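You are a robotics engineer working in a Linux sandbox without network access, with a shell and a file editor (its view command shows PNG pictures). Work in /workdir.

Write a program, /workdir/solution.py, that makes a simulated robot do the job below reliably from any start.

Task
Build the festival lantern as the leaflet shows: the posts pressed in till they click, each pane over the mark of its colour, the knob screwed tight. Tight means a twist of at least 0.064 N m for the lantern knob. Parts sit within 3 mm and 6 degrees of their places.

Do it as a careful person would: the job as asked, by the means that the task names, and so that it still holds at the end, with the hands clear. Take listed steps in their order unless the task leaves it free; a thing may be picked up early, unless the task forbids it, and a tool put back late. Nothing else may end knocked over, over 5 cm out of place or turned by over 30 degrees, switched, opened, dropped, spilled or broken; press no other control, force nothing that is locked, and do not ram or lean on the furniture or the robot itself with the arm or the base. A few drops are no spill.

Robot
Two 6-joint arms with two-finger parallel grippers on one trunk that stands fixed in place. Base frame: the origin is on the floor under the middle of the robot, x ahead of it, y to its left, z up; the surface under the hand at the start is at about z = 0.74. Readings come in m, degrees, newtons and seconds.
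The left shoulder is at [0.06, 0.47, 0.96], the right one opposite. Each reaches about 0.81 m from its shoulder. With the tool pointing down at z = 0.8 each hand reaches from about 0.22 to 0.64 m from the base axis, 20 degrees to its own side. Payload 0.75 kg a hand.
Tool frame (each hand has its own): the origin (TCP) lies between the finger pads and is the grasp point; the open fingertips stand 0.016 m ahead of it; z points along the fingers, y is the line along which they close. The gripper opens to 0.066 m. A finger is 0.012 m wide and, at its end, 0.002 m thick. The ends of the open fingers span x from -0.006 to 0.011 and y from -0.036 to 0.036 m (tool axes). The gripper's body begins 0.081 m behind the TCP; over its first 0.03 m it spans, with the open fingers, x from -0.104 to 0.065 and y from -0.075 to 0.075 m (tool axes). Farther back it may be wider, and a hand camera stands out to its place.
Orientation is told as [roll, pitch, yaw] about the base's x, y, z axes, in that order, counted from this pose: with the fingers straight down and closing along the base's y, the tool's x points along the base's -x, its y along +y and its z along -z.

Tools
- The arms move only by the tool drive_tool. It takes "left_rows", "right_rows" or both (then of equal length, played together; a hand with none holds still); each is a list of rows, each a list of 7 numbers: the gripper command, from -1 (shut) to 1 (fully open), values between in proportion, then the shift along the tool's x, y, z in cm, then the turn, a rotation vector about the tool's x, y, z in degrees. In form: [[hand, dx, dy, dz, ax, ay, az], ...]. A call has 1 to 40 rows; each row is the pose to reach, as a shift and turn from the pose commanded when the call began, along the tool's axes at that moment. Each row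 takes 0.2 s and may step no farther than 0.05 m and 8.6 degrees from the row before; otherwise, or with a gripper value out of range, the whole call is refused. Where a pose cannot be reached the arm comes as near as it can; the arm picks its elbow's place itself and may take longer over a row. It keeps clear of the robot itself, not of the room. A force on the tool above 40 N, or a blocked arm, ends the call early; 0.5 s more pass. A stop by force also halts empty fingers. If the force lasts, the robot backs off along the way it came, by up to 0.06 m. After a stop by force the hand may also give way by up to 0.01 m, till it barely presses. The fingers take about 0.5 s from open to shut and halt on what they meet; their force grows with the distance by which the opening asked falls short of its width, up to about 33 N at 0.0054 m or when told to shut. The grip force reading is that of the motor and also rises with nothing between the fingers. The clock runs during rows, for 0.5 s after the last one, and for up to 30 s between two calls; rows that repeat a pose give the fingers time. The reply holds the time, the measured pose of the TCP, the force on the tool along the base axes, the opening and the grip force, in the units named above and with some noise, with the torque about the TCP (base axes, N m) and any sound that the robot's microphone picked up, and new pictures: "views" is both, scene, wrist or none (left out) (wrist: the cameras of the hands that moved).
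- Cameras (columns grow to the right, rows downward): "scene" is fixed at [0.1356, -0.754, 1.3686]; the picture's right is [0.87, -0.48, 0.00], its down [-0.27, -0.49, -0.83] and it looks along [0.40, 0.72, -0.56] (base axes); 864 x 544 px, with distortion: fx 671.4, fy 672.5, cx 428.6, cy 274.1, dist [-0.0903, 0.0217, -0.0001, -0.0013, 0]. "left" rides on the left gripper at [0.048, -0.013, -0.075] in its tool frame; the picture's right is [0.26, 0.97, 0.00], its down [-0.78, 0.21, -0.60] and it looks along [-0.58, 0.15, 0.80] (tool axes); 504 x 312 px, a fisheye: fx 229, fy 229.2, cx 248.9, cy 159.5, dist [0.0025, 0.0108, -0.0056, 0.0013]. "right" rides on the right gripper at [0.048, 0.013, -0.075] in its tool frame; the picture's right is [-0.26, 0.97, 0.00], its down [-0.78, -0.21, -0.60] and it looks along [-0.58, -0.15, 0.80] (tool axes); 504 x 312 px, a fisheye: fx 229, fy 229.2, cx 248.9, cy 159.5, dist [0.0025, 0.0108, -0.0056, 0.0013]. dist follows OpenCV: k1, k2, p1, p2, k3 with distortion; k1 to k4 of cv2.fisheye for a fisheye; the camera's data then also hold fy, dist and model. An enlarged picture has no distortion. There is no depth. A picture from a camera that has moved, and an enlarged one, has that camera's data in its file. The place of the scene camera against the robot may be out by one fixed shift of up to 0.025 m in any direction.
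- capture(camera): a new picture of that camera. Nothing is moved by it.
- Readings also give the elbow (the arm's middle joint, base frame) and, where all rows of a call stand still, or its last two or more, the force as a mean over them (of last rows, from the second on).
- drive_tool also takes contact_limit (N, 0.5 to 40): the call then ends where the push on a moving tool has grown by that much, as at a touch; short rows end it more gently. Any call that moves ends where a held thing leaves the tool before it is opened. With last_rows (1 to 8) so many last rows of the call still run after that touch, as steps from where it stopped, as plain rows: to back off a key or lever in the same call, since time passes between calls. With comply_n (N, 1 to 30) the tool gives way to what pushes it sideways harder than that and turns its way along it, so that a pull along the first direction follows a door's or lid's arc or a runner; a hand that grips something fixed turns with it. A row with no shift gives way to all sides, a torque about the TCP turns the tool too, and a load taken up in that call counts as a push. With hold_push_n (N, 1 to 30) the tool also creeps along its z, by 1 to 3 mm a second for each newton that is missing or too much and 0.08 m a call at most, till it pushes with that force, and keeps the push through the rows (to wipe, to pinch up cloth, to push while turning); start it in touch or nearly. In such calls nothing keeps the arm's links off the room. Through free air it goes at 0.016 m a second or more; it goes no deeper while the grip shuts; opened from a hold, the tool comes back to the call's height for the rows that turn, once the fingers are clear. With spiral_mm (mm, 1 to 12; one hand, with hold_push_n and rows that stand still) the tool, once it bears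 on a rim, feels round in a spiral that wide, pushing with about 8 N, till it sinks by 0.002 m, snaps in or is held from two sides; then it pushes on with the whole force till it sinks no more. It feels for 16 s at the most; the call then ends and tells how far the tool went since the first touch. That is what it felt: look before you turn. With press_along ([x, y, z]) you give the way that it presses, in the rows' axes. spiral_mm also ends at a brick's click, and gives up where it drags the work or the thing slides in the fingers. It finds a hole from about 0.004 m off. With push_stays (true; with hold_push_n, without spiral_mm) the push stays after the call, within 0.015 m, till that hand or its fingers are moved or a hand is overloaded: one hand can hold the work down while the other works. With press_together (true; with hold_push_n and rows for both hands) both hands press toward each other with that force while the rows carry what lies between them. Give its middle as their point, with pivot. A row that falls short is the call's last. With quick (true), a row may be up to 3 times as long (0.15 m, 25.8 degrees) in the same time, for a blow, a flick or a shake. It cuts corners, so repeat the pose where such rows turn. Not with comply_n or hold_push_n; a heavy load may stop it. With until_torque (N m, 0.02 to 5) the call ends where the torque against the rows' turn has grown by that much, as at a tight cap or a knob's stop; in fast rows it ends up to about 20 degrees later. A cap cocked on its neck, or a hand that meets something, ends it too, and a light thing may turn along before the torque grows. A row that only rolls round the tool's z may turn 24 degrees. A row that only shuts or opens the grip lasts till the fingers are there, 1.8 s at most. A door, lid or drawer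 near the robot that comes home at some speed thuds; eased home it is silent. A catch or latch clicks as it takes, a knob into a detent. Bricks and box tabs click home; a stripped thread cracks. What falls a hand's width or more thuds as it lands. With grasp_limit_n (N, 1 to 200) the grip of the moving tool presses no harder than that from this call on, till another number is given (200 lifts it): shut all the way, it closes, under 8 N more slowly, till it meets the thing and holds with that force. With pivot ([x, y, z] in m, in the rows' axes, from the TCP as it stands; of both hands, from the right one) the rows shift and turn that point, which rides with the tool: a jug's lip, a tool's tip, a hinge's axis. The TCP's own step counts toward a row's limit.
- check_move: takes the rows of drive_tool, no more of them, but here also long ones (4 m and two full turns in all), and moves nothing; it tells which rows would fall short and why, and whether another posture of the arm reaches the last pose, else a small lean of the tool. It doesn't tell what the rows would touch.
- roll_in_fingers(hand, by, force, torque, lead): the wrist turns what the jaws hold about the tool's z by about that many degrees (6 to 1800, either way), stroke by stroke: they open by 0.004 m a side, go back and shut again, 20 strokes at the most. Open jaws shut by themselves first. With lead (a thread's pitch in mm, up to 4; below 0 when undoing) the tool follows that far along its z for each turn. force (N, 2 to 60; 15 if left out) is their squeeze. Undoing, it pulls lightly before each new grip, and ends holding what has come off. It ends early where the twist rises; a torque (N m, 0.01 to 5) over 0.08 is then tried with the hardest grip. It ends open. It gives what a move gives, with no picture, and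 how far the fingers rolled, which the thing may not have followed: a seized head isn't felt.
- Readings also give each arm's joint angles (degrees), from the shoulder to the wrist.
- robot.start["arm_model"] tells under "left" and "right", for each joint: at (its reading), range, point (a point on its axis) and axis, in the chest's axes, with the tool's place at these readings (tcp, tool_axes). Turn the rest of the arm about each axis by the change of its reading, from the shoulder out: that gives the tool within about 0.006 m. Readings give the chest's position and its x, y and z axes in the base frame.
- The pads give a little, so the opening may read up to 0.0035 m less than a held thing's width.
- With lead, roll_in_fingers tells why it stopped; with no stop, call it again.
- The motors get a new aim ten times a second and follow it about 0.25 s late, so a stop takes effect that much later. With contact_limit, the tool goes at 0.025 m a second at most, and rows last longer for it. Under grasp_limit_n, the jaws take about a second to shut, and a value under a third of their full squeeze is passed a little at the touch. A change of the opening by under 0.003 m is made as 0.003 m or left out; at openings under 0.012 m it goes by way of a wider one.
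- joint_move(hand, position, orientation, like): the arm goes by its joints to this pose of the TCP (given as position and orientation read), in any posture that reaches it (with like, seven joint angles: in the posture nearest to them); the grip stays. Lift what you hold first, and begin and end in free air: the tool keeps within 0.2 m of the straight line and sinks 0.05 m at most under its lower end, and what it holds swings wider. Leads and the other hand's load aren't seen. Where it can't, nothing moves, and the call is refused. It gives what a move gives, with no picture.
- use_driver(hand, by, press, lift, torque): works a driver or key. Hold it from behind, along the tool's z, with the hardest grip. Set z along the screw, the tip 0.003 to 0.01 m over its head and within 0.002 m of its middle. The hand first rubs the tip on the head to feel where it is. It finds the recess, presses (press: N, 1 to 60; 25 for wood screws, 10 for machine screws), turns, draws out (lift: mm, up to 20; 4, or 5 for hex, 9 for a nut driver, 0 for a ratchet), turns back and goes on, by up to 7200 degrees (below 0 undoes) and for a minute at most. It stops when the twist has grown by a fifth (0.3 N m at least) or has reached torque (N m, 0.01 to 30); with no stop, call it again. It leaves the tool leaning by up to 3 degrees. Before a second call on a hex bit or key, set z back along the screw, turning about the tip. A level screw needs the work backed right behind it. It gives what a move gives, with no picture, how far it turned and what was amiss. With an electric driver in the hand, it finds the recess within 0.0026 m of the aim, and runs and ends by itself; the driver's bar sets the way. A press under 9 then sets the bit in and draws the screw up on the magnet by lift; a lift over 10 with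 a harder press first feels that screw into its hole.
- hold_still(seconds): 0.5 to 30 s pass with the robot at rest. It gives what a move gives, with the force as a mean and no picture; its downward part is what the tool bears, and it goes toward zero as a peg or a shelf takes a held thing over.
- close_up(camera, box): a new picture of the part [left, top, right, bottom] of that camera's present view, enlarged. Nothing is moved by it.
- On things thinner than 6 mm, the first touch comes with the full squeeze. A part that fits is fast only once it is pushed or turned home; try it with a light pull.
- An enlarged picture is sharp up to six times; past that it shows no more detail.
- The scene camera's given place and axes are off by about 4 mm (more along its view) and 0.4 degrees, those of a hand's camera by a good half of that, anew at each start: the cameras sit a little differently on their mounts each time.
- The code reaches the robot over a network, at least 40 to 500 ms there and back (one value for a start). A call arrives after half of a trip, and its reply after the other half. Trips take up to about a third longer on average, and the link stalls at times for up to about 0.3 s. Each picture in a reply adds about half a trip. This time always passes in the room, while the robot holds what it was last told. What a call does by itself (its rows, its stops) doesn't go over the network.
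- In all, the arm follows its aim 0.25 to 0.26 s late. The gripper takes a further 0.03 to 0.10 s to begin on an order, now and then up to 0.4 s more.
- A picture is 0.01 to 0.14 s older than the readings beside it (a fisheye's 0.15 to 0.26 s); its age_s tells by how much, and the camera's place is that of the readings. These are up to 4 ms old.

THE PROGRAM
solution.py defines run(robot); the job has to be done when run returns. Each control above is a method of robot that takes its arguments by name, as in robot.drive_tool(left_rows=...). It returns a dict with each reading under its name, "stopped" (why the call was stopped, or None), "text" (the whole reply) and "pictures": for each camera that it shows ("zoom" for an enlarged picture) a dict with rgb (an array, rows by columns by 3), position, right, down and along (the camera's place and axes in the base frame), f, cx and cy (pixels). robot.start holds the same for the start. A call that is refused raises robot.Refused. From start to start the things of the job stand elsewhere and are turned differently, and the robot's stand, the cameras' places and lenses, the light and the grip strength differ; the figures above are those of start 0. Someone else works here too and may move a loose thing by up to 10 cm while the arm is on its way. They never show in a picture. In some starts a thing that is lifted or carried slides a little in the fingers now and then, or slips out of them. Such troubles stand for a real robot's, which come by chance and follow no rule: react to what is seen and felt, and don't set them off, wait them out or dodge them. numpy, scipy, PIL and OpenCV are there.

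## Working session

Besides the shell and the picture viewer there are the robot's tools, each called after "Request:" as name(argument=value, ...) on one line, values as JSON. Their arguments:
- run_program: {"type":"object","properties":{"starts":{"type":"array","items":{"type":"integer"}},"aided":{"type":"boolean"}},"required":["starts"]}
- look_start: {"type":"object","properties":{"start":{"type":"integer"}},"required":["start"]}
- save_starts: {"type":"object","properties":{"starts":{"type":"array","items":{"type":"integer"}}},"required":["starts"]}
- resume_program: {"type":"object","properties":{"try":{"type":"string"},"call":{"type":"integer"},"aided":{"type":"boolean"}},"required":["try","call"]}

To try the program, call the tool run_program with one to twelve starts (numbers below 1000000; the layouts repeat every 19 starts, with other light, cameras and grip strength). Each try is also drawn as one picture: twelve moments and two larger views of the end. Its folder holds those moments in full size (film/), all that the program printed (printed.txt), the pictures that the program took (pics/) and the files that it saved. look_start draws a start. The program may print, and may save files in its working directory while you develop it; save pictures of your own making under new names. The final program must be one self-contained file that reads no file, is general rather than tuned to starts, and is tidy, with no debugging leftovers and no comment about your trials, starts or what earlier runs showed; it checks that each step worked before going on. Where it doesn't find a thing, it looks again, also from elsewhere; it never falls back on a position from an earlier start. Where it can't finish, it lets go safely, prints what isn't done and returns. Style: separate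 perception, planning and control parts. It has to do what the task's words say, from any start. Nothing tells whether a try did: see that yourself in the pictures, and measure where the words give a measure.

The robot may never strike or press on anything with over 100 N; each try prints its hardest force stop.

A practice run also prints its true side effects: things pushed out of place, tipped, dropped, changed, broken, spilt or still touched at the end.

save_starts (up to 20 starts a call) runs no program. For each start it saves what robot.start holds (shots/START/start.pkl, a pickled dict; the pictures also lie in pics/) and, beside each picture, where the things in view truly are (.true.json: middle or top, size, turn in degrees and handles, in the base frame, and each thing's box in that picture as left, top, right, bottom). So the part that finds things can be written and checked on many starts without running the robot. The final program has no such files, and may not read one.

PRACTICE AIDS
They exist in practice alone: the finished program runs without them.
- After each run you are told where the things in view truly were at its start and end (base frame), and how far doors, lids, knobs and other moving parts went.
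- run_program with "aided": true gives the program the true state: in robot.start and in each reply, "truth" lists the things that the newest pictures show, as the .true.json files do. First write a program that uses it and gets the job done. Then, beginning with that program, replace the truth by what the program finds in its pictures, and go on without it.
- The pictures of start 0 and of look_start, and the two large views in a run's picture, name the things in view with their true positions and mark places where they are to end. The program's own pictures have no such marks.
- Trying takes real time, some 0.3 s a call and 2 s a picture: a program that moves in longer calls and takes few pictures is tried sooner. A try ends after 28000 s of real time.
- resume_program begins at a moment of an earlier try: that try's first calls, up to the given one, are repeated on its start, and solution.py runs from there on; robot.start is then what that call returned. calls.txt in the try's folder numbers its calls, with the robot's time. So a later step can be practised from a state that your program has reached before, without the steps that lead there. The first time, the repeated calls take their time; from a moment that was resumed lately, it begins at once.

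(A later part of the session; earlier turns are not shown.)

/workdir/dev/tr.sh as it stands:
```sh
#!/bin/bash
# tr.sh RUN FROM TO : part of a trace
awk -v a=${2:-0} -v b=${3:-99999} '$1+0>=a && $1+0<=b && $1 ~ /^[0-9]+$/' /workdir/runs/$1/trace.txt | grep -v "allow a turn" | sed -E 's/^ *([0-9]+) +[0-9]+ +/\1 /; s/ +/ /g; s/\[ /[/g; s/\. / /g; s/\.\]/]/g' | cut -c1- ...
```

Request:
run_program(starts=[100,101,102,103,104,105,106,107,108,109,110,111], aided=true)

```text
start 100: the program ran to its end; ended at 221 s after 117 calls; force stops 0; side effects: none; picture: runs/019_start100/film.png
truly, at the start (base frame, m): lantern base middle [0.35, -0.199, 0.751], turned -19.0 degrees; electric candle middle [0.64, -0.401, 0.769], turned -81.0 degrees; pink lantern pane middle [0.405, 0.183, 0.796], turned -88.0 degrees; orange lantern pane middle [0.267, 0.178, 0.796], turned -88.0 degrees; teal lantern pane middle [0.451, 0.185, 0.796], turned -88.0 degrees; pink lantern pane middle [0.497, 0.186, 0.796], turned -88.0 degrees; orange lantern pane middle [0.359, 0.181, 0.796], turned -88.0 degrees; teal lantern pane middle [0.313, 0.18, 0.796], turned -88.0 degrees; lantern crown ring middle [0.312, -0.44, 0.757], turned -90.0 degrees; lantern dome middle [0.448, -0.44, 0.776], turned -90.0 degrees; lantern post middle [0.271, 0.058, 0.81], turned -88.0 degrees; lantern post middle [0.317, 0.06, 0.81], turned -88.0 degrees; lantern post middle [0.363, 0.061, 0.81], turned -88.0 degrees; lantern post middle [0.409, 0.063, 0.81], turned -88.0 degrees; lantern post middle [0.455, 0.065, 0.81], turned -88.0 degrees; lantern post middle [0.501, 0.066, 0.81], turned -88.0 degrees
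truly, at the end (base frame, m): lantern base middle [0.303, -0.071, 0.751], turned 20.0 degrees; electric candle middle [0.304, -0.071, 0.783], turned -41.0 degrees; pink lantern pane middle [0.405, 0.184, 0.796], turned -88.0 degrees; orange lantern pane middle [0.267, 0.179, 0.796], turned -88.0 degrees; teal lantern pane middle [0.451, 0.185, 0.796], turned -88.0 degrees; pink lantern pane middle [0.497, 0.187, 0.796], turned -88.0 degrees; orange lantern pane middle [0.359, 0.182, 0.796], turned -88.0 degrees; teal lantern pane middle [0.313, 0.18, 0.796], turned -88.0 degrees; lantern crown ring middle [0.312, -0.44, 0.757], turned -90.0 degrees; lantern dome middle [0.448, -0.44, 0.776], turned -90.0 degrees; lantern post middle [0.351, -0.111, 0.813], turned -100.0 degrees; lantern post middle [0.317, 0.061, 0.81], turned -88.0 degrees; lantern post middle [0.363, 0.062, 0.81], turned -88.0 degrees; lantern post middle [0.455, 0.065, 0.81], turned -88.0 degrees; lantern post middle [0.501, 0.067, 0.81], turned -88.0 degrees; lantern knob middle [0.448, -0.543, 0.758], turned -151.0 degrees
ine 1994, in g
    try: r = f(self, *a, **k)
             ~^^^^^^^^^^^^^^^
  File "solution.py", line 1815, in mount
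    self.release(arm, handling.opening, rise)
    ~~~~~~~~~~~~^^^^^^^^^^^^^^^^^^^^^^^^^^^^^
  File "solution.py", line 1715, in release
    arm.slide(shift(z=rise) @ arm.pose, 8 * MM)
    ~~~~~~~~~^^^^^^^^^^^^^^^^^^^^^^^^^^^^^^^^^^
  File "solution.py", line 1289, in slide
    raise Trouble(f"the {self.side} hand cannot reach on")
<run_path>.Trouble: the left hand cannot reach on

left to do 18 ['117:the left hand cannot reach on']
real 602 s pics 46 cpu 60

start 101: the program ran to its end; ended at 265 s after 117 calls; force stops 0; side effects: none; picture: runs/019_start101/film.png
truly, at the start (base frame, m): lantern base middle [0.387, -0.153, 0.751], turned 13.0 degrees; electric candle middle [0.604, -0.514, 0.769], turned -167.0 degrees; pink lantern pane middle [0.4, 0.188, 0.796], turned -85.0 degrees; orange lantern pane middle [0.263, 0.175, 0.796], turned -85.0 degrees; teal lantern pane middle [0.446, 0.193, 0.796], turned -85.0 degrees; pink lantern pane middle [0.492, 0.197, 0.796], turned -85.0 degrees; orange lantern pane middle [0.354, 0.184, 0.796], turned -85.0 degrees; teal lantern pane middle [0.309, 0.18, 0.796], turned -85.0 degrees; lantern crown ring middle [0.312, -0.44, 0.757], turned -90.0 degrees; lantern dome middle [0.448, -0.44, 0.776], turned -90.0 degrees; lantern post middle [0.274, 0.056, 0.81], turned -85.0 degrees; lantern post middle [0.32, 0.06, 0.81], turned -85.0 degrees; lantern post middle [0.366, 0.064, 0.81], turned -85.0 degrees; lantern post middle [0.411, 0.069, 0.81], turned -85.0 degrees; lantern post middle [0.457, 0.073, 0.81], turned -85.0 degrees; lantern post middle [0.503, 0.077, 0.81], turned -85.0 degrees
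truly, at the end (base frame, m): lantern base middle [0.295, -0.082, 0.751], turned 24.0 degrees; electric candle middle [0.296, -0.081, 0.783], turned -84.0 degrees; pink lantern pane middle [0.4, 0.188, 0.796], turned -85.0 degrees; orange lantern pane middle [0.263, 0.175, 0.796], turned -85.0 degrees; teal lantern pane middle [0.446, 0.193, 0.796], turned -85.0 degrees; pink lantern pane middle [0.492, 0.197, 0.796], turned -85.0 degrees; orange lantern pane middle [0.354, 0.184, 0.796], turned -85.0 degrees; teal lantern pane middle [0.309, 0.18, 0.796], turned -85.0 degrees; lantern crown ring middle [0.312, -0.44, 0.757], turned -90.0 degrees; lantern dome middle [0.448, -0.44, 0.776], turned -90.0 degrees; lantern post middle [0.289, -0.144, 0.813], turned -95.0 degrees; lantern post middle [0.32, 0.06, 0.81], turned -85.0 degrees; lantern post middle [0.411, 0.069, 0.81], turned -85.0 degrees; lantern post middle [0.457, 0.073, 0.81], turned -85.0 degrees; lantern post middle [0.503, 0.077, 0.81], turned -85.0 degrees; lantern knob middle [0.404, -0.579, 0.754], turned -104.0 degrees
ine 1994, in g
    try: r = f(self, *a, **k)
             ~^^^^^^^^^^^^^^^
  File "solution.py", line 1815, in mount
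    self.release(arm, handling.opening, rise)
    ~~~~~~~~~~~~^^^^^^^^^^^^^^^^^^^^^^^^^^^^^
  File "solution.py", line 1715, in release
    arm.slide(shift(z=rise) @ arm.pose, 8 * MM)
    ~~~~~~~~~^^^^^^^^^^^^^^^^^^^^^^^^^^^^^^^^^^
  File "solution.py", line 1289, in slide
    raise Trouble(f"the {self.side} hand cannot reach on")
<run_path>.Trouble: the left hand cannot reach on

left to do 18 ['117:the left hand cannot reach on']
real 647 s pics 42 cpu 53

start 102: the program ran to its end; ended at 351 s after 183 calls; force stops 0; side effects: lantern post2 is still touched; picture: runs/019_start102/film.png
truly, at the start (base frame, m): lantern base middle [0.289, -0.085, 0.751], turned -21.0 degrees; electric candle middle [0.541, -0.349, 0.769], turned -47.0 degrees; pink lantern pane middle [0.363, 0.277, 0.796], turned -92.0 degrees; orange lantern pane middle [0.225, 0.282, 0.796], turned -92.0 degrees; teal lantern pane middle [0.408, 0.275, 0.796], turned -92.0 degrees; pink lantern pane middle [0.454, 0.273, 0.796], turned -92.0 degrees; orange lantern pane middle [0.317, 0.278, 0.796], turned -92.0 degrees; teal lantern pane middle [0.271, 0.28, 0.796], turned -92.0 degrees; lantern crown ring middle [0.262, -0.34, 0.757], turned -90.0 degrees; lantern dome middle [0.398, -0.34, 0.776], turned -90.0 degrees; lantern post middle [0.22, 0.162, 0.81], turned -92.0 degrees; lantern post middle [0.266, 0.16, 0.81], turned -92.0 degrees; lantern post middle [0.312, 0.159, 0.81], turned -92.0 degrees; lantern post middle [0.358, 0.157, 0.81], turned -92.0 degrees; lantern post middle [0.404, 0.155, 0.81], turned -92.0 degrees; lantern post middle [0.45, 0.153, 0.81], turned -92.0 degrees
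truly, at the end (base frame, m): lantern base middle [0.284, -0.028, 0.751], turned 24.0 degrees; electric candle middle [0.285, -0.028, 0.783], turned 2.0 degrees; pink lantern pane middle [0.363, 0.277, 0.796], turned -92.0 degrees; orange lantern pane middle [0.225, 0.282, 0.796], turned -92.0 degrees; teal lantern pane middle [0.409, 0.275, 0.796], turned -92.0 degrees; pink lantern pane middle [0.454, 0.273, 0.796], turned -92.0 degrees; orange lantern pane middle [0.317, 0.278, 0.796], turned -92.0 degrees; teal lantern pane middle [0.271, 0.28, 0.796], turned -92.0 degrees; lantern crown ring middle [0.262, -0.34, 0.757], turned -90.0 degrees; lantern dome middle [0.398, -0.34, 0.776], turned -90.0 degrees; lantern post middle [0.334, -0.065, 0.813], turned -157.0 degrees; lantern post middle [0.276, -0.086, 0.873], turned -158.0 degrees; lantern post middle [0.312, 0.158, 0.81], turned -92.0 degrees; lantern post middle [0.358, 0.157, 0.81], turned -92.0 degrees; lantern post middle [0.404, 0.155, 0.81], turned -92.0 degrees; lantern post middle [0.45, 0.153, 0.81], turned -92.0 degrees
^^^^^^^^^^^^^^^^^^^^^^^^^^^^^^^^^^^^^^^^^^^^^^^^^^^
  File "solution.py", line 1994, in g
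    try: r = f(self, *a, **k)
             ~^^^^^^^^^^^^^^^
  File "solution.py", line 1807, in mount
    seat = self.line_up(arm, thing, seat)
  File "solution.py", line 1994, in g
    try: r = f(self, *a, **k)
             ~^^^^^^^^^^^^^^^
  File "solution.py", line 1748, in line_up
    raise Trouble(f"the seat of the {thing.kind} is out of reach")
<run_path>.Trouble: the seat of the post is out of reach

left to do 17 ['183:the seat of the post is out of reach']
real 904 s pics 57 cpu 63

start 103: the program ran to its end; ended at 440 s after 244 calls; force stops 0; side effects: lantern post5 is still touched; picture: runs/019_start103/film.png
truly, at the start (base frame, m): lantern base middle [0.404, 0.092, 0.751], turned 29.0 degrees; electric candle middle [0.666, -0.153, 0.769], turned -180.0 degrees; pink lantern pane middle [0.45, 0.416, 0.796], turned -89.0 degrees; orange lantern pane middle [0.312, 0.414, 0.796], turned -89.0 degrees; teal lantern pane middle [0.496, 0.417, 0.796], turned -89.0 degrees; pink lantern pane middle [0.542, 0.418, 0.796], turned -89.0 degrees; orange lantern pane middle [0.404, 0.416, 0.796], turned -89.0 degrees; teal lantern pane middle [0.358, 0.415, 0.796], turned -89.0 degrees; lantern crown ring middle [0.362, -0.19, 0.757], turned -90.0 degrees; lantern dome middle [0.376, -0.371, 0.772], turned -40.0 degrees; lantern post middle [0.314, 0.294, 0.81], turned -89.0 degrees; lantern post middle [0.36, 0.295, 0.81], turned -89.0 degrees; lantern post middle [0.406, 0.296, 0.81], turned -89.0 degrees; lantern post middle [0.452, 0.297, 0.81], turned -89.0 degrees; lantern post middle [0.498, 0.297, 0.81], turned -89.0 degrees; lantern post middle [0.544, 0.298, 0.81], turned -89.0 degrees
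truly, at the end (base frame, m): lantern base middle [0.293, 0.021, 0.751], turned 28.0 degrees; electric candle middle [0.293, 0.022, 0.783], turned -56.0 degrees; pink lantern pane middle [0.45, 0.416, 0.796], turned -89.0 degrees; orange lantern pane middle [0.312, 0.414, 0.796], turned -89.0 degrees; teal lantern pane middle [0.496, 0.417, 0.796], turned -89.0 degrees; pink lantern pane middle [0.542, 0.418, 0.796], turned -89.0 degrees; orange lantern pane middle [0.404, 0.416, 0.796], turned -89.0 degrees; teal lantern pane middle [0.358, 0.415, 0.796], turned -89.0 degrees; lantern crown ring middle [0.362, -0.19, 0.757], turned -90.0 degrees; lantern dome middle [0.376, -0.371, 0.772], turned -40.0 degrees; lantern post middle [0.291, -0.041, 0.813], turned -152.0 degrees; lantern post middle [0.346, -0.012, 0.813], turned -152.0 degrees; lantern post middle [0.238, -0.007, 0.813], turned -152.0 degrees; lantern post middle [0.348, 0.05, 0.813], turned -152.0 degrees; lantern post middle [0.241, 0.055, 0.846], turned -153.0 degrees; lantern post middle [0.545, 0.298, 0.81], turned -89.0 degrees
 line 1832, in set_post
    self.mount("left", self.part or next(post for post in self.posts if post.holder is not self.base), socket_pose(k))
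    ~~~~~~~~~~^^^^^^^^^^^^^^^^^^^^^^^^^^^^^^^^^^^^^^^^^^^^^^^^^^^^^^^^^^^^^^^^^^^^^^^^^^^^^^^^^^^^^^^^^^^^^^^^^^^^^^^^
  File "solution.py", line 1994, in g
    try: r = f(self, *a, **k)
             ~^^^^^^^^^^^^^^^
  File "solution.py", line 1812, in mount
    raise Trouble(f"the {thing.kind} does not go in")
<run_path>.Trouble: the post does not go in

left to do 14 ['243:the post does not go in']
real 1103 s pics 67 cpu 71

start 104: the program ran to its end; ended at 246 s after 142 calls; force stops 0; side effects: lantern post1 is still touched; picture: runs/019_start104/film.png
truly, at the start (base frame, m): lantern base middle [0.282, -0.071, 0.751], turned 20.0 degrees; electric candle middle [0.483, -0.266, 0.769], turned 124.0 degrees; pink lantern pane middle [0.361, 0.22, 0.796], turned -92.0 degrees; orange lantern pane middle [0.223, 0.225, 0.796], turned -92.0 degrees; teal lantern pane middle [0.407, 0.218, 0.796], turned -92.0 degrees; pink lantern pane middle [0.453, 0.216, 0.796], turned -92.0 degrees; orange lantern pane middle [0.315, 0.222, 0.796], turned -92.0 degrees; teal lantern pane middle [0.269, 0.224, 0.796], turned -92.0 degrees; lantern crown ring middle [0.262, -0.39, 0.757], turned -90.0 degrees; lantern dome middle [0.398, -0.39, 0.776], turned -90.0 degrees; lantern post middle [0.218, 0.105, 0.81], turned -92.0 degrees; lantern post middle [0.264, 0.104, 0.81], turned -92.0 degrees; lantern post middle [0.31, 0.102, 0.81], turned -92.0 degrees; lantern post middle [0.356, 0.1, 0.81], turned -92.0 degrees; lantern post middle [0.402, 0.098, 0.81], turned -92.0 degrees; lantern post middle [0.448, 0.096, 0.81], turned -92.0 degrees
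truly, at the end (base frame, m): lantern base middle [0.286, -0.045, 0.751], turned 23.0 degrees; electric candle middle [0.286, -0.044, 0.783], turned 165.0 degrees; pink lantern pane middle [0.361, 0.22, 0.796], turned -92.0 degrees; orange lantern pane middle [0.223, 0.226, 0.796], turned -92.0 degrees; teal lantern pane middle [0.407, 0.218, 0.796], turned -92.0 degrees; pink lantern pane middle [0.453, 0.216, 0.796], turned -92.0 degrees; orange lantern pane middle [0.315, 0.222, 0.796], turned -92.0 degrees; teal lantern pane middle [0.269, 0.224, 0.796], turned -92.0 degrees; lantern crown ring middle [0.262, -0.39, 0.757], turned -90.0 degrees; lantern dome middle [0.398, -0.39, 0.776], turned -90.0 degrees; lantern post middle [0.338, -0.089, 0.841], turned -157.0 degrees; lantern post middle [0.264, 0.104, 0.81], turned -92.0 degrees; lantern post middle [0.31, 0.102, 0.81], turned -92.0 degrees; lantern post middle [0.356, 0.1, 0.81], turned -92.0 degrees; lantern post middle [0.448, 0.096, 0.81], turned -92.0 degrees; lantern knob middle [0.396, -0.529, 0.754], turned -72.0 degrees
 line 1832, in set_post
    self.mount("left", self.part or next(post for post in self.posts if post.holder is not self.base), socket_pose(k))
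    ~~~~~~~~~~^^^^^^^^^^^^^^^^^^^^^^^^^^^^^^^^^^^^^^^^^^^^^^^^^^^^^^^^^^^^^^^^^^^^^^^^^^^^^^^^^^^^^^^^^^^^^^^^^^^^^^^^
  File "solution.py", line 1994, in g
    try: r = f(self, *a, **k)
             ~^^^^^^^^^^^^^^^
  File "solution.py", line 1812, in mount
    raise Trouble(f"the {thing.kind} does not go in")
<run_path>.Trouble: the post does not go in

left to do 18 ['142:the post does not go in']
real 614 s pics 48 cpu 53

start 105: the program ran to its end; ended at 436 s after 202 calls; force stops 0; side effects: lantern post4 is still touched; picture: runs/019_start105/film.png
truly, at the start (base frame, m): lantern base middle [0.301, -0.003, 0.751], turned -170.0 degrees; electric candle middle [0.536, -0.252, 0.769], turned 10.0 degrees; pink lantern pane middle [0.404, 0.312, 0.796], turned -92.0 degrees; orange lantern pane middle [0.266, 0.317, 0.796], turned -92.0 degrees; teal lantern pane middle [0.45, 0.31, 0.796], turned -92.0 degrees; pink lantern pane middle [0.495, 0.308, 0.796], turned -92.0 degrees; orange lantern pane middle [0.358, 0.314, 0.796], turned -92.0 degrees; teal lantern pane middle [0.312, 0.315, 0.796], turned -92.0 degrees; lantern crown ring middle [0.312, -0.29, 0.757], turned -90.0 degrees; lantern dome middle [0.456, -0.365, 0.777], turned 155.0 degrees; lantern post middle [0.261, 0.197, 0.81], turned -92.0 degrees; lantern post middle [0.307, 0.195, 0.81], turned -92.0 degrees; lantern post middle [0.353, 0.194, 0.81], turned -92.0 degrees; lantern post middle [0.399, 0.192, 0.81], turned -92.0 degrees; lantern post middle [0.445, 0.19, 0.81], turned -92.0 degrees; lantern post middle [0.491, 0.188, 0.81], turned -92.0 degrees
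truly, at the end (base frame, m): lantern base middle [0.299, -0.002, 0.751], turned -156.0 degrees; electric candle middle [0.299, -0.002, 0.783], turned 54.0 degrees; pink lantern pane middle [0.404, 0.312, 0.796], turned -92.0 degrees; orange lantern pane middle [0.266, 0.317, 0.796], turned -92.0 degrees; teal lantern pane middle [0.45, 0.31, 0.796], turned -92.0 degrees; pink lantern pane middle [0.496, 0.308, 0.796], turned -92.0 degrees; orange lantern pane middle [0.358, 0.313, 0.796], turned -92.0 degrees; teal lantern pane middle [0.312, 0.315, 0.796], turned -92.0 degrees; lantern crown ring middle [0.312, -0.29, 0.757], turned -90.0 degrees; lantern dome middle [0.456, -0.365, 0.777], turned 155.0 degrees; lantern post middle [0.261, 0.197, 0.81], turned -92.0 degrees; lantern post middle [0.349, -0.039, 0.813], turned -155.0 degrees; lantern post middle [0.293, -0.064, 0.813], turned -155.0 degrees; lantern post middle [0.356, 0.025, 0.857], turned -156.0 degrees; lantern post middle [0.445, 0.19, 0.81], turned -92.0 degrees; lantern post middle [0.491, 0.188, 0.81], turned -92.0 degrees
 line 1832, in set_post
    self.mount("left", self.part or next(post for post in self.posts if post.holder is not self.base), socket_pose(k))
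    ~~~~~~~~~~^^^^^^^^^^^^^^^^^^^^^^^^^^^^^^^^^^^^^^^^^^^^^^^^^^^^^^^^^^^^^^^^^^^^^^^^^^^^^^^^^^^^^^^^^^^^^^^^^^^^^^^^
  File "solution.py", line 1994, in g
    try: r = f(self, *a, **k)
             ~^^^^^^^^^^^^^^^
  File "solution.py", line 1812, in mount
    raise Trouble(f"the {thing.kind} does not go in")
<run_path>.Trouble: the post does not go in

left to do 16 ['202:the post does not go in']
real 1047 s pics 58 cpu 67

start 106: the program ran to its end; ended at 287 s after 144 calls; force stops 0; side effects: none; picture: runs/019_start106/film.png
truly, at the start (base frame, m): lantern base middle [0.378, -0.059, 0.751], turned -171.0 degrees; electric candle middle [0.455, -0.252, 0.773], turned -90.0 degrees; pink lantern pane middle [0.386, 0.272, 0.796], turned -82.0 degrees; orange lantern pane middle [0.25, 0.253, 0.796], turned -82.0 degrees; teal lantern pane middle [0.432, 0.278, 0.796], turned -82.0 degrees; pink lantern pane middle [0.478, 0.284, 0.796], turned -82.0 degrees; orange lantern pane middle [0.341, 0.265, 0.796], turned -82.0 degrees; teal lantern pane middle [0.295, 0.259, 0.796], turned -82.0 degrees; lantern crown ring middle [0.312, -0.34, 0.757], turned -90.0 degrees; lantern dome middle [0.448, -0.34, 0.776], turned -90.0 degrees; lantern post middle [0.266, 0.134, 0.81], turned -82.0 degrees; lantern post middle [0.311, 0.14, 0.81], turned -82.0 degrees; lantern post middle [0.357, 0.147, 0.81], turned -82.0 degrees; lantern post middle [0.402, 0.153, 0.81], turned -82.0 degrees; lantern post middle [0.448, 0.159, 0.81], turned -82.0 degrees; lantern post middle [0.494, 0.165, 0.81], turned -82.0 degrees
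truly, at the end (base frame, m): lantern base middle [0.359, -0.057, 0.751], turned -171.0 degrees; electric candle middle [0.36, -0.057, 0.783], turned -97.0 degrees; pink lantern pane middle [0.386, 0.272, 0.796], turned -82.0 degrees; orange lantern pane middle [0.25, 0.253, 0.796], turned -82.0 degrees; teal lantern pane middle [0.432, 0.278, 0.796], turned -82.0 degrees; pink lantern pane middle [0.478, 0.284, 0.796], turned -82.0 degrees; orange lantern pane middle [0.341, 0.265, 0.796], turned -82.0 degrees; teal lantern pane middle [0.295, 0.259, 0.796], turned -82.0 degrees; lantern crown ring middle [0.312, -0.34, 0.757], turned -90.0 degrees; lantern dome middle [0.448, -0.341, 0.776], turned -91.0 degrees; lantern post middle [0.414, -0.248, 0.753], turned 85.0 degrees; lantern post middle [0.311, 0.14, 0.81], turned -82.0 degrees; lantern post middle [0.357, 0.147, 0.81], turned -82.0 degrees; lantern post middle [0.402, 0.153, 0.81], turned -82.0 degrees; lantern post middle [0.448, 0.159, 0.81], turned -82.0 degrees; lantern post middle [0.494, 0.165, 0.81], turned -82.0 degrees
 run
    (globals().get('experiment') or _run)(robot)
    ~~~~~~~~~~~~~~~~~~~~~~~~~~~~~~~~~~~~~^^^^^^^
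  File "solution.py", line 1931, in run
    Job(robot).work()
    ~~~~~~~~~~~~~~~^^
  File "solution.py", line 1919, in work
    self.take_stock()
    ~~~~~~~~~~~~~~~^^
  File "solution.py", line 1994, in g
    try: r = f(self, *a, **k)
             ~^^^^^^^^^^^^^^^
  File "solution.py", line 1911, in take_stock
    raise Trouble(f"the {part.kind} is lost")
<run_path>.Trouble: the post is lost

left to do 18 ['125:stopped in row 2 (left hand): the held thing left the tool; the commanded pose is now the measured one', '144:the post is lost']
real 722 s pics 54 cpu 61

start 107: the program ran to its end; ended at 542 s after 277 calls; force stops 0; side effects: lantern post5 is still touched; picture: runs/019_start107/film.png
truly, at the start (base frame, m): lantern base middle [0.454, -0.102, 0.751], turned -122.0 degrees; electric candle middle [0.678, -0.466, 0.769], turned 171.0 degrees; pink lantern pane middle [0.512, 0.212, 0.796], turned -90.0 degrees; orange lantern pane middle [0.374, 0.213, 0.796], turned -90.0 degrees; teal lantern pane middle [0.558, 0.212, 0.796], turned -90.0 degrees; pink lantern pane middle [0.604, 0.212, 0.796], turned -90.0 degrees; orange lantern pane middle [0.466, 0.213, 0.796], turned -90.0 degrees; teal lantern pane middle [0.42, 0.213, 0.796], turned -90.0 degrees; lantern crown ring middle [0.412, -0.39, 0.757], turned -90.0 degrees; lantern dome middle [0.548, -0.39, 0.776], turned -90.0 degrees; lantern post middle [0.373, 0.093, 0.81], turned -90.0 degrees; lantern post middle [0.419, 0.093, 0.81], turned -90.0 degrees; lantern post middle [0.465, 0.093, 0.81], turned -90.0 degrees; lantern post middle [0.511, 0.092, 0.81], turned -90.0 degrees; lantern post middle [0.557, 0.092, 0.81], turned -90.0 degrees; lantern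 post middle [0.603, 0.092, 0.81], turned -90.0 degrees
truly, at the end (base frame, m): lantern base middle [0.34, -0.038, 0.751], turned -152.0 degrees; electric candle middle [0.34, -0.038, 0.783], turned -121.0 degrees; pink lantern pane middle [0.512, 0.212, 0.796], turned -90.0 degrees; orange lantern pane middle [0.374, 0.213, 0.796], turned -90.0 degrees; teal lantern pane middle [0.558, 0.212, 0.796], turned -90.0 degrees; pink lantern pane middle [0.604, 0.212, 0.796], turned -90.0 degrees; orange lantern pane middle [0.466, 0.213, 0.796], turned -90.0 degrees; teal lantern pane middle [0.42, 0.213, 0.796], turned -90.0 degrees; lantern crown ring middle [0.412, -0.39, 0.757], turned -90.0 degrees; lantern dome middle [0.548, -0.39, 0.776], turned -90.0 degrees; lantern post middle [0.392, -0.071, 0.813], turned -91.0 degrees; lantern post middle [0.338, -0.1, 0.813], turned -92.0 degrees; lantern post middle [0.285, -0.067, 0.813], turned -152.0 degrees; lantern post middle [0.394, -0.009, 0.813], turned -152.0 degrees; lantern post middle [0.285, -0.004, 0.856], turned -91.0 degrees; lantern post middle [0.603, 0.092, 0.81], turned -90.0 degrees
 line 1832, in set_post
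    self.mount("left", self.part or next(post for post in self.posts if post.holder is not self.base), socket_pose(k))
    ~~~~~~~~~~^^^^^^^^^^^^^^^^^^^^^^^^^^^^^^^^^^^^^^^^^^^^^^^^^^^^^^^^^^^^^^^^^^^^^^^^^^^^^^^^^^^^^^^^^^^^^^^^^^^^^^^^
  File "solution.py", line 1994, in g
    try: r = f(self, *a, **k)
             ~^^^^^^^^^^^^^^^
  File "solution.py", line 1812, in mount
    raise Trouble(f"the {thing.kind} does not go in")
<run_path>.Trouble: the post does not go in

left to do 14 ['277:the post does not go in']
real 1335 s pics 76 cpu 74

start 108: the program ran to its end; ended at 499 s after 253 calls; force stops 0; side effects: lantern post5 is still touched; picture: runs/019_start108/film.png
truly, at the start (base frame, m): lantern base middle [0.363, -0.008, 0.751], turned 40.0 degrees; electric candle middle [0.583, -0.184, 0.769], turned -52.0 degrees; pink lantern pane middle [0.464, 0.306, 0.796], turned -88.0 degrees; orange lantern pane middle [0.326, 0.3, 0.796], turned -88.0 degrees; teal lantern pane middle [0.509, 0.307, 0.796], turned -88.0 degrees; pink lantern pane middle [0.555, 0.309, 0.796], turned -88.0 degrees; orange lantern pane middle [0.418, 0.304, 0.796], turned -88.0 degrees; teal lantern pane middle [0.372, 0.302, 0.796], turned -88.0 degrees; lantern crown ring middle [0.362, -0.29, 0.757], turned -90.0 degrees; lantern dome middle [0.505, -0.304, 0.776], turned 168.0 degrees; lantern post middle [0.33, 0.18, 0.81], turned -88.0 degrees; lantern post middle [0.376, 0.182, 0.81], turned -88.0 degrees; lantern post middle [0.422, 0.184, 0.81], turned -88.0 degrees; lantern post middle [0.468, 0.186, 0.81], turned -88.0 degrees; lantern post middle [0.514, 0.187, 0.81], turned -88.0 degrees; lantern post middle [0.56, 0.189,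 0.81], turned -88.0 degrees
truly, at the end (base frame, m): lantern base middle [0.311, -0.015, 0.751], turned 29.0 degrees; electric candle middle [0.311, -0.015, 0.783], turned -3.0 degrees; pink lantern pane middle [0.464, 0.305, 0.796], turned -88.0 degrees; orange lantern pane middle [0.326, 0.3, 0.796], turned -88.0 degrees; teal lantern pane middle [0.51, 0.307, 0.796], turned -88.0 degrees; pink lantern pane middle [0.556, 0.309, 0.796], turned -88.0 degrees; orange lantern pane middle [0.418, 0.304, 0.796], turned -88.0 degrees; teal lantern pane middle [0.372, 0.302, 0.796], turned -88.0 degrees; lantern crown ring middle [0.362, -0.29, 0.757], turned -90.0 degrees; lantern dome middle [0.505, -0.304, 0.776], turned 168.0 degrees; lantern post middle [0.31, -0.077, 0.813], turned -151.0 degrees; lantern post middle [0.364, -0.047, 0.813], turned -151.0 degrees; lantern post middle [0.257, -0.046, 0.813], turned -151.0 degrees; lantern post middle [0.365, 0.015, 0.813], turned -151.0 degrees; lantern post middle [0.258, 0.015, 0.849], turned -151.0 degrees; lantern post middle [0.56, 0.189, 0.81], turned -88.0 degrees
 line 1832, in set_post
    self.mount("left", self.part or next(post for post in self.posts if post.holder is not self.base), socket_pose(k))
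    ~~~~~~~~~~^^^^^^^^^^^^^^^^^^^^^^^^^^^^^^^^^^^^^^^^^^^^^^^^^^^^^^^^^^^^^^^^^^^^^^^^^^^^^^^^^^^^^^^^^^^^^^^^^^^^^^^^
  File "solution.py", line 1994, in g
    try: r = f(self, *a, **k)
             ~^^^^^^^^^^^^^^^
  File "solution.py", line 1812, in mount
    raise Trouble(f"the {thing.kind} does not go in")
<run_path>.Trouble: the post does not go in

left to do 14 ['253:the post does not go in']
real 1218 s pics 68 cpu 71

start 109: the program ran to its end; ended at 226 s after 120 calls; force stops 0; side effects: none; picture: runs/019_start109/film.png
truly, at the start (base frame, m): lantern base middle [0.425, -0.002, 0.751], turned 30.0 degrees; electric candle middle [0.686, -0.346, 0.769], turned 154.0 degrees; pink lantern pane middle [0.462, 0.315, 0.796], turned -99.0 degrees; orange lantern pane middle [0.325, 0.336, 0.796], turned -99.0 degrees; teal lantern pane middle [0.507, 0.308, 0.796], turned -99.0 degrees; pink lantern pane middle [0.553, 0.301, 0.796], turned -99.0 degrees; orange lantern pane middle [0.416, 0.322, 0.796], turned -99.0 degrees; teal lantern pane middle [0.371, 0.329, 0.796], turned -99.0 degrees; lantern crown ring middle [0.362, -0.29, 0.757], turned -90.0 degrees; lantern dome middle [0.498, -0.29, 0.776], turned -90.0 degrees; lantern post middle [0.307, 0.217, 0.81], turned -99.0 degrees; lantern post middle [0.353, 0.21, 0.81], turned -99.0 degrees; lantern post middle [0.398, 0.203, 0.81], turned -99.0 degrees; lantern post middle [0.444, 0.196, 0.81], turned -99.0 degrees; lantern post middle [0.489, 0.189, 0.81], turned -99.0 degrees; lantern post middle [0.535, 0.183, 0.81], turned -99.0 degrees
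truly, at the end (base frame, m): lantern base middle [0.312, -0.018, 0.751], turned 27.0 degrees; electric candle middle [0.312, -0.017, 0.783], turned -139.0 degrees; pink lantern pane middle [0.462, 0.315, 0.796], turned -99.0 degrees; orange lantern pane middle [0.325, 0.336, 0.796], turned -99.0 degrees; teal lantern pane middle [0.507, 0.308, 0.796], turned -99.0 degrees; pink lantern pane middle [0.553, 0.301, 0.796], turned -99.0 degrees; orange lantern pane middle [0.416, 0.322, 0.796], turned -99.0 degrees; teal lantern pane middle [0.371, 0.329, 0.796], turned -99.0 degrees; lantern crown ring middle [0.362, -0.29, 0.757], turned -90.0 degrees; lantern dome middle [0.498, -0.29, 0.776], turned -90.0 degrees; lantern post middle [0.364, -0.052, 0.813], turned -153.0 degrees; lantern post middle [0.353, 0.21, 0.81], turned -99.0 degrees; lantern post middle [0.398, 0.203, 0.81], turned -99.0 degrees; lantern post middle [0.444, 0.196, 0.81], turned -99.0 degrees; lantern post middle [0.489, 0.19, 0.81], turned -99.0 degrees; lantern post middle [0.535, 0.183, 0.81], turned -99.0 degrees
ine 1994, in g
    try: r = f(self, *a, **k)
             ~^^^^^^^^^^^^^^^
  File "solution.py", line 1815, in mount
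    self.release(arm, handling.opening, rise)
    ~~~~~~~~~~~~^^^^^^^^^^^^^^^^^^^^^^^^^^^^^
  File "solution.py", line 1715, in release
    arm.slide(shift(z=rise) @ arm.pose, 8 * MM)
    ~~~~~~~~~^^^^^^^^^^^^^^^^^^^^^^^^^^^^^^^^^^
  File "solution.py", line 1289, in slide
    raise Trouble(f"the {self.side} hand cannot reach on")
<run_path>.Trouble: the left hand cannot reach on

left to do 18 ['120:the left hand cannot reach on']
real 617 s pics 46 cpu 62

start 110: the program ran to its end; ended at 1066 s after 534 calls; force stops 0; side effects: none; picture: runs/019_start110/film.png
truly, at the start (base frame, m): lantern base middle [0.446, 0.049, 0.751], turned 176.0 degrees; electric candle middle [0.58, -0.139, 0.769], turned -96.0 degrees; pink lantern pane middle [0.48, 0.385, 0.796], turned -98.0 degrees; orange lantern pane middle [0.343, 0.404, 0.796], turned -98.0 degrees; teal lantern pane middle [0.525, 0.379, 0.796], turned -98.0 degrees; pink lantern pane middle [0.571, 0.373, 0.796], turned -98.0 degrees; orange lantern pane middle [0.434, 0.391, 0.796], turned -98.0 degrees; teal lantern pane middle [0.389, 0.397, 0.796], turned -98.0 degrees; lantern crown ring middle [0.362, -0.24, 0.757], turned -90.0 degrees; lantern dome middle [0.498, -0.24, 0.776], turned -90.0 degrees; lantern post middle [0.327, 0.285, 0.81], turned -98.0 degrees; lantern post middle [0.373, 0.279, 0.81], turned -98.0 degrees; lantern post middle [0.418, 0.272, 0.81], turned -98.0 degrees; lantern post middle [0.464, 0.266, 0.81], turned -98.0 degrees; lantern post middle [0.51, 0.26, 0.81], turned -98.0 degrees; lantern post middle [0.555, 0.254, 0.81], turned -98.0 degrees
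truly, at the end (base frame, m): lantern base middle [0.327, -0.008, 0.751], turned 35.0 degrees; electric candle middle [0.327, -0.009, 0.783], turned 119.0 degrees; pink lantern pane middle [0.305, -0.058, 0.814], turned 155.0 degrees; orange lantern pane middle [0.358, -0.052, 0.814], turned 35.0 degrees; teal lantern pane middle [0.274, -0.013, 0.814], turned -85.0 degrees; orange lantern pane middle [0.296, 0.036, 0.814], turned -145.0 degrees; teal lantern pane middle [0.381, -0.003, 0.814], turned 95.0 degrees; lantern crown ring middle [0.327, -0.009, 0.873], turned -85.0 degrees; lantern dome middle [0.328, -0.011, 0.904], turned -62.0 degrees; lantern post middle [0.271, 0.018, 0.813], turned 35.0 degrees; lantern post middle [0.322, 0.053, 0.813], turned 34.0 degrees; lantern post middle [0.276, -0.044, 0.813], turned 35.0 degrees; lantern post middle [0.378, 0.027, 0.813], turned 36.0 degrees; lantern post middle [0.332, -0.07, 0.813], turned 35.0 degrees; lantern post middle [0.383, -0.035, 0.813], turned 36.0 degrees; lantern knob middle [0.328, -0.011, 0.943], turned 107.0 degrees
ine 1931, in run
    Job(robot).work()
    ~~~~~~~~~~~~~~~^^
  File "solution.py", line 1919, in work
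    self.take_stock()
    ~~~~~~~~~~~~~~~^^
  File "solution.py", line 1994, in g
    try: r = f(self, *a, **k)
             ~^^^^^^^^^^^^^^^
  File "solution.py", line 1904, in take_stock
    self.look.find_base(arm, self.base)
    ~~~~~~~~~~~~~~~~~~~^^^^^^^^^^^^^^^^
  File "solution.py", line 1548, in find_base
    raise Trouble("cannot find the base")
<run_path>.Trouble: cannot find the base

left to do 2 ['445:the dome has left the fingers', '514:the lantern is not where it was', '534:cannot find the base']
real 2575 s pics 132 cpu 146

start 111: the program ran to its end; ended at 447 s after 243 calls; force stops 0; side effects: none; picture: runs/019_start111/film.png
truly, at the start (base frame, m): lantern base middle [0.274, -0.092, 0.751], turned 178.0 degrees; electric candle middle [0.484, -0.224, 0.769], turned -169.0 degrees; pink lantern pane middle [0.37, 0.288, 0.796], turned -95.0 degrees; orange lantern pane middle [0.232, 0.3, 0.796], turned -95.0 degrees; teal lantern pane middle [0.416, 0.284, 0.796], turned -95.0 degrees; pink lantern pane middle [0.461, 0.28, 0.796], turned -95.0 degrees; orange lantern pane middle [0.324, 0.292, 0.796], turned -95.0 degrees; teal lantern pane middle [0.278, 0.296, 0.796], turned -95.0 degrees; lantern crown ring middle [0.262, -0.34, 0.757], turned -90.0 degrees; lantern dome middle [0.333, -0.512, 0.772], turned 87.0 degrees; lantern post middle [0.222, 0.181, 0.81], turned -95.0 degrees; lantern post middle [0.268, 0.177, 0.81], turned -95.0 degrees; lantern post middle [0.314, 0.173, 0.81], turned -95.0 degrees; lantern post middle [0.359, 0.169, 0.81], turned -95.0 degrees; lantern post middle [0.405, 0.165, 0.81], turned -95.0 degrees; lantern post middle [0.451, 0.161, 0.81], turned -95.0 degrees
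truly, at the end (base frame, m): lantern base middle [0.296, -0.033, 0.751], turned -158.0 degrees; electric candle middle [0.296, -0.033, 0.783], turned -146.0 degrees; pink lantern pane middle [0.37, 0.288, 0.796], turned -95.0 degrees; orange lantern pane middle [0.232, 0.3, 0.796], turned -95.0 degrees; teal lantern pane middle [0.416, 0.284, 0.796], turned -95.0 degrees; pink lantern pane middle [0.462, 0.28, 0.796], turned -95.0 degrees; orange lantern pane middle [0.324, 0.292, 0.796], turned -95.0 degrees; teal lantern pane middle [0.278, 0.296, 0.796], turned -95.0 degrees; lantern crown ring middle [0.262, -0.34, 0.757], turned -90.0 degrees; lantern dome middle [0.333, -0.512, 0.772], turned 87.0 degrees; lantern post middle [0.222, 0.18, 0.81], turned -95.0 degrees; lantern post middle [0.345, -0.071, 0.813], turned -158.0 degrees; lantern post middle [0.287, -0.095, 0.813], turned -158.0 degrees; lantern post middle [0.353, -0.01, 0.813], turned -158.0 degrees; lantern post middle [0.238, -0.057, 0.813], turned -158.0 degrees; lantern post middle [0.304, 0.028, 0.813], turned -158.0 degrees
 run
    (globals().get('experiment') or _run)(robot)
    ~~~~~~~~~~~~~~~~~~~~~~~~~~~~~~~~~~~~~^^^^^^^
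  File "solution.py", line 1931, in run
    Job(robot).work()
    ~~~~~~~~~~~~~~~^^
  File "solution.py", line 1919, in work
    self.take_stock()
    ~~~~~~~~~~~~~~~^^
  File "solution.py", line 1994, in g
    try: r = f(self, *a, **k)
             ~^^^^^^^^^^^^^^^
  File "solution.py", line 1911, in take_stock
    raise Trouble(f"the {part.kind} is lost")
<run_path>.Trouble: the post is lost

left to do 13 ['224:the post is not where it was', '243:the post is lost']
real 1075 s pics 75 cpu 73
```

```bash
cd /workdir
for s in 103 104 105 107 108 110 111 100 102; do echo "== $s"; grep -h "height\|press\|heard" runs/019_start$s/trace.txt | awk '{printf "%s ", $3=="height"? "| h" $4 : ($3=="press"? $4 $6 : "snap")} END {print ""}' | cut -c1-400; done
```

```text
== 103
False2 | h0.3 | h3.8 snap True2 | h3.9 snap True2 | h2.6 snap True3 | h4.1 snap True2 | h4.2 False4 | h-3.4 | h-0.3 False4 | h-4.0 | h0.9 False4 | h-1.1 
== 104
False2 | h0.7 | h16.1 | h16.1 | h14.3 | h14.3 | h15.4 | h15.4 
== 105
False2 | h-0.1 | h3.0 snap True4 | h2.9 snap True3 | h8.4 | h8.4 | h13.6 | h13.6 | h2.5 False4 | h-12.8 
== 107
False2 | h1.3 | h4.2 snap True4 | h13.4 | h13.4 | h3.9 snap True2 | h2.4 snap True2 | h2.6 snap True3 | h0.9 False4 | h-10.6 | h0.9 False4 | h-11.0 | h-1.7 False4 | h-11.3 
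== 108
False2 | h0.5 | h4.4 snap True2 | h2.6 snap True3 | h3.3 snap True3 | h3.8 snap True3 | h2.9 False4 | h-3.1 | h2.2 False4 | h-6.0 | h1.4 False4 | h-4.7 
== 110
False2 | h1.4 | h2.8 snap True2 | h1.8 snap True4 | h2.3 snap True2 | h2.2 snap True2 | h3.8 snap True4 | h2.2 snap True2 | h93.0 | h0.9 | h90.0 | h4.4 | h94.3 | h0.8 | h92.6 | h0.7 | h88.8 | h3.7 | h88.6 | h2.8 False2 | h-2.6 False2 | h-1.3 False2 | h0.1 
== 111
False2 | h0.3 | h3.9 snap True2 | h3.1 snap True2 | h3.5 snap True2 | h3.0 snap True2 | h3.0 snap True2 
== 100
False2 | h0.4 | h1.1 snap True3 
== 102
False2 | h1.2 | h17.4 | h17.4 | h2.5 snap True2 | h3.1 False4 | h-17.4 | h0.7 False4 | h-18.2 
```

```bash
cd /workdir && W=140 dev/tr.sh 019_start104 92 142 | grep -v "^[0-9]* [<>]"
```

```text
92 go [220 105.6 917 ] [77 10 111 -25 56 90]
93 fit#41 post pic 93 share 0.76 n 133 [-0.6 0.3 0.7 0.3 0.1 0.5] at [218.1 107.5 760.3]
94 creep 4 miss [1.3 -2 4 -0.5 -0.2 -0.1] F [0.2 0.1 1.6] op 38.1
95 creep 6 miss [0.3 -1 0.1 -0.2 0 0.2] F [-0.3 0.5 1.8] op 38.1
96 settle miss 1.00 calls 1 wl -0.33 q [77 15 113 -28 48 95]
97 sink [-1.1 -0.5 -0.9] F [-0.5 1.2 -0.3]
98 move_fingers op 16.7 f 33
99 creep 7 miss [0.1 -1.3 4.4 -0.5 -0.1 0 ] F [0.5 -0.6 -3 ] op 16.7
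100 fit#42 post pic 100 share 0.75 n 134 [0.6 0.5 2.3 0.7 -0.3 0.2] at [218.8 106.3 798.9]
101 go [336.2 -79.5 889.2] [63 43 60 2 55 -4]
102 fit#43 base pic 102 share 0.86 n 181 [0.7 -0.4 -0.3 -0.5 0.5 -0.3] at [288.9 -42.6 761.8]
103 fit#44 post pic 103 share 0.75 n 135 [-0 -0.1 -0.2 -0.3 -0.2 -0.2] at [337.3 -83.3 799.2]
104 creep 3 miss [-0.9 0.2 -4 0.3 0.2 0.1] F [0.5 -1.1 1.4] op 16.7
105 creep 1 miss [-0.8 0.8 -1.2 0.5 0.3 -0 ] F [-1.1 2 0.6] op 16.7
115 settle miss 1.47 calls 10 wl -0.28 q [63 45 60 4 53 -5]
116 sink [1.3 -3.4 6.9] F [-2.3 4.2 8.3]
117 creep 10 miss [2 -6.2 17 -1.9 -1.2 -0.4] F [-1.5 3.4 15.5] op 16.7
117 height 16.1
117 height 16.1
118 creep 3 miss [-1.4 2.3 -3.1 0.4 0.2 -0.1] F [0.8 -0.7 -2 ] op 16.7
119 fit#45 post pic 119 share 0.76 n 140 [-0.7 2 -1.4 1.3 0.4 0.3] at [340.5 -83.8 784.7]
120 go [337.4 -75.9 870.4] [62 43 61 4 53 -6]
121 fit#46 base pic 121 share 0.85 n 186 [0.2 0.2 0.1 -0.1 0.1 0.1] at [289.2 -42.4 761.9]
122 fit#47 post pic 122 share 0.73 n 136 [-0.1 0.1 -0 0.1 0.1 0.1] at [336.4 -77.6 778.7]
123 creep 2 miss [-1.4 0.1 -2.8 0.1 0.3 -0.1] F [2.9 -6.2 -0.8] op 16.7
124 creep 2 miss [-0.9 1.7 -3.5 0.6 0.4 0.1] F [-1.2 2 1 ] op 16.7
125 settle miss 0.23 calls 1 wl -0.26 q [62 44 63 4 51 -6]
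126 sink [1.8 -1.5 4.6] F [-0.7 2.7 5.1]
127 creep 8 miss [3.1 -5.3 15.1 -1.8 -1.2 -0.1] F [-0.9 2.2 11.9] op 16.7
127 height 14.3
127 height 14.3
128 creep 3 miss [-0.6 1 0.1 0.1 -0 -0.2] F [0.2 -1.3 -2.8] op 16.7
129 fit#48 post pic 129 share 0.78 n 154 [-2.5 5.8 1.7 3.7 1.6 -0 ] at [340.9 -80.8 791.3]
130 go [338.8 -76.3 870.7] [62 40 68 5 45 -7]
131 fit#49 base pic 131 share 0.87 n 180 [-1.6 -0.7 0.1 -0.1 0.2 -0.1] at [287.6 -43.2 762 ]
132 fit#50 post pic 132 share 0.75 n 148 [0 -0 -0.1 0.2 0.1 0 ] at [337.2 -78.9 780.8]
133 creep 1 miss [0 -1.6 0.4 -0.1 -0.1 -0.1] F [3.4 -6.1 -1.8] op 16.7
134 creep 3 miss [-0.4 0.1 -1.8 0.2 -0.1 -0.1] F [0.1 0.3 2.2] op 16.7
139 settle miss 0.50 calls 5 wl -0.20 q [62 41 69 5 43 -7]
140 sink [0.9 -1.5 5.4] F [-1.3 2.8 6.9]
141 creep 9 miss [3.2 -6.1 16.2 -2.1 -1 -0 ] F [-0.8 0.7 10.9] op 16.7
141 height 15.4
141 height 15.4
142 creep 3 miss [-0.3 0.4 2 0.1 -0.1 -0.1] F [0.7 -1 -2 ] op 16.7
142 RAISE Trouble the post does not go in
142 Traceback (most recent call last):
```

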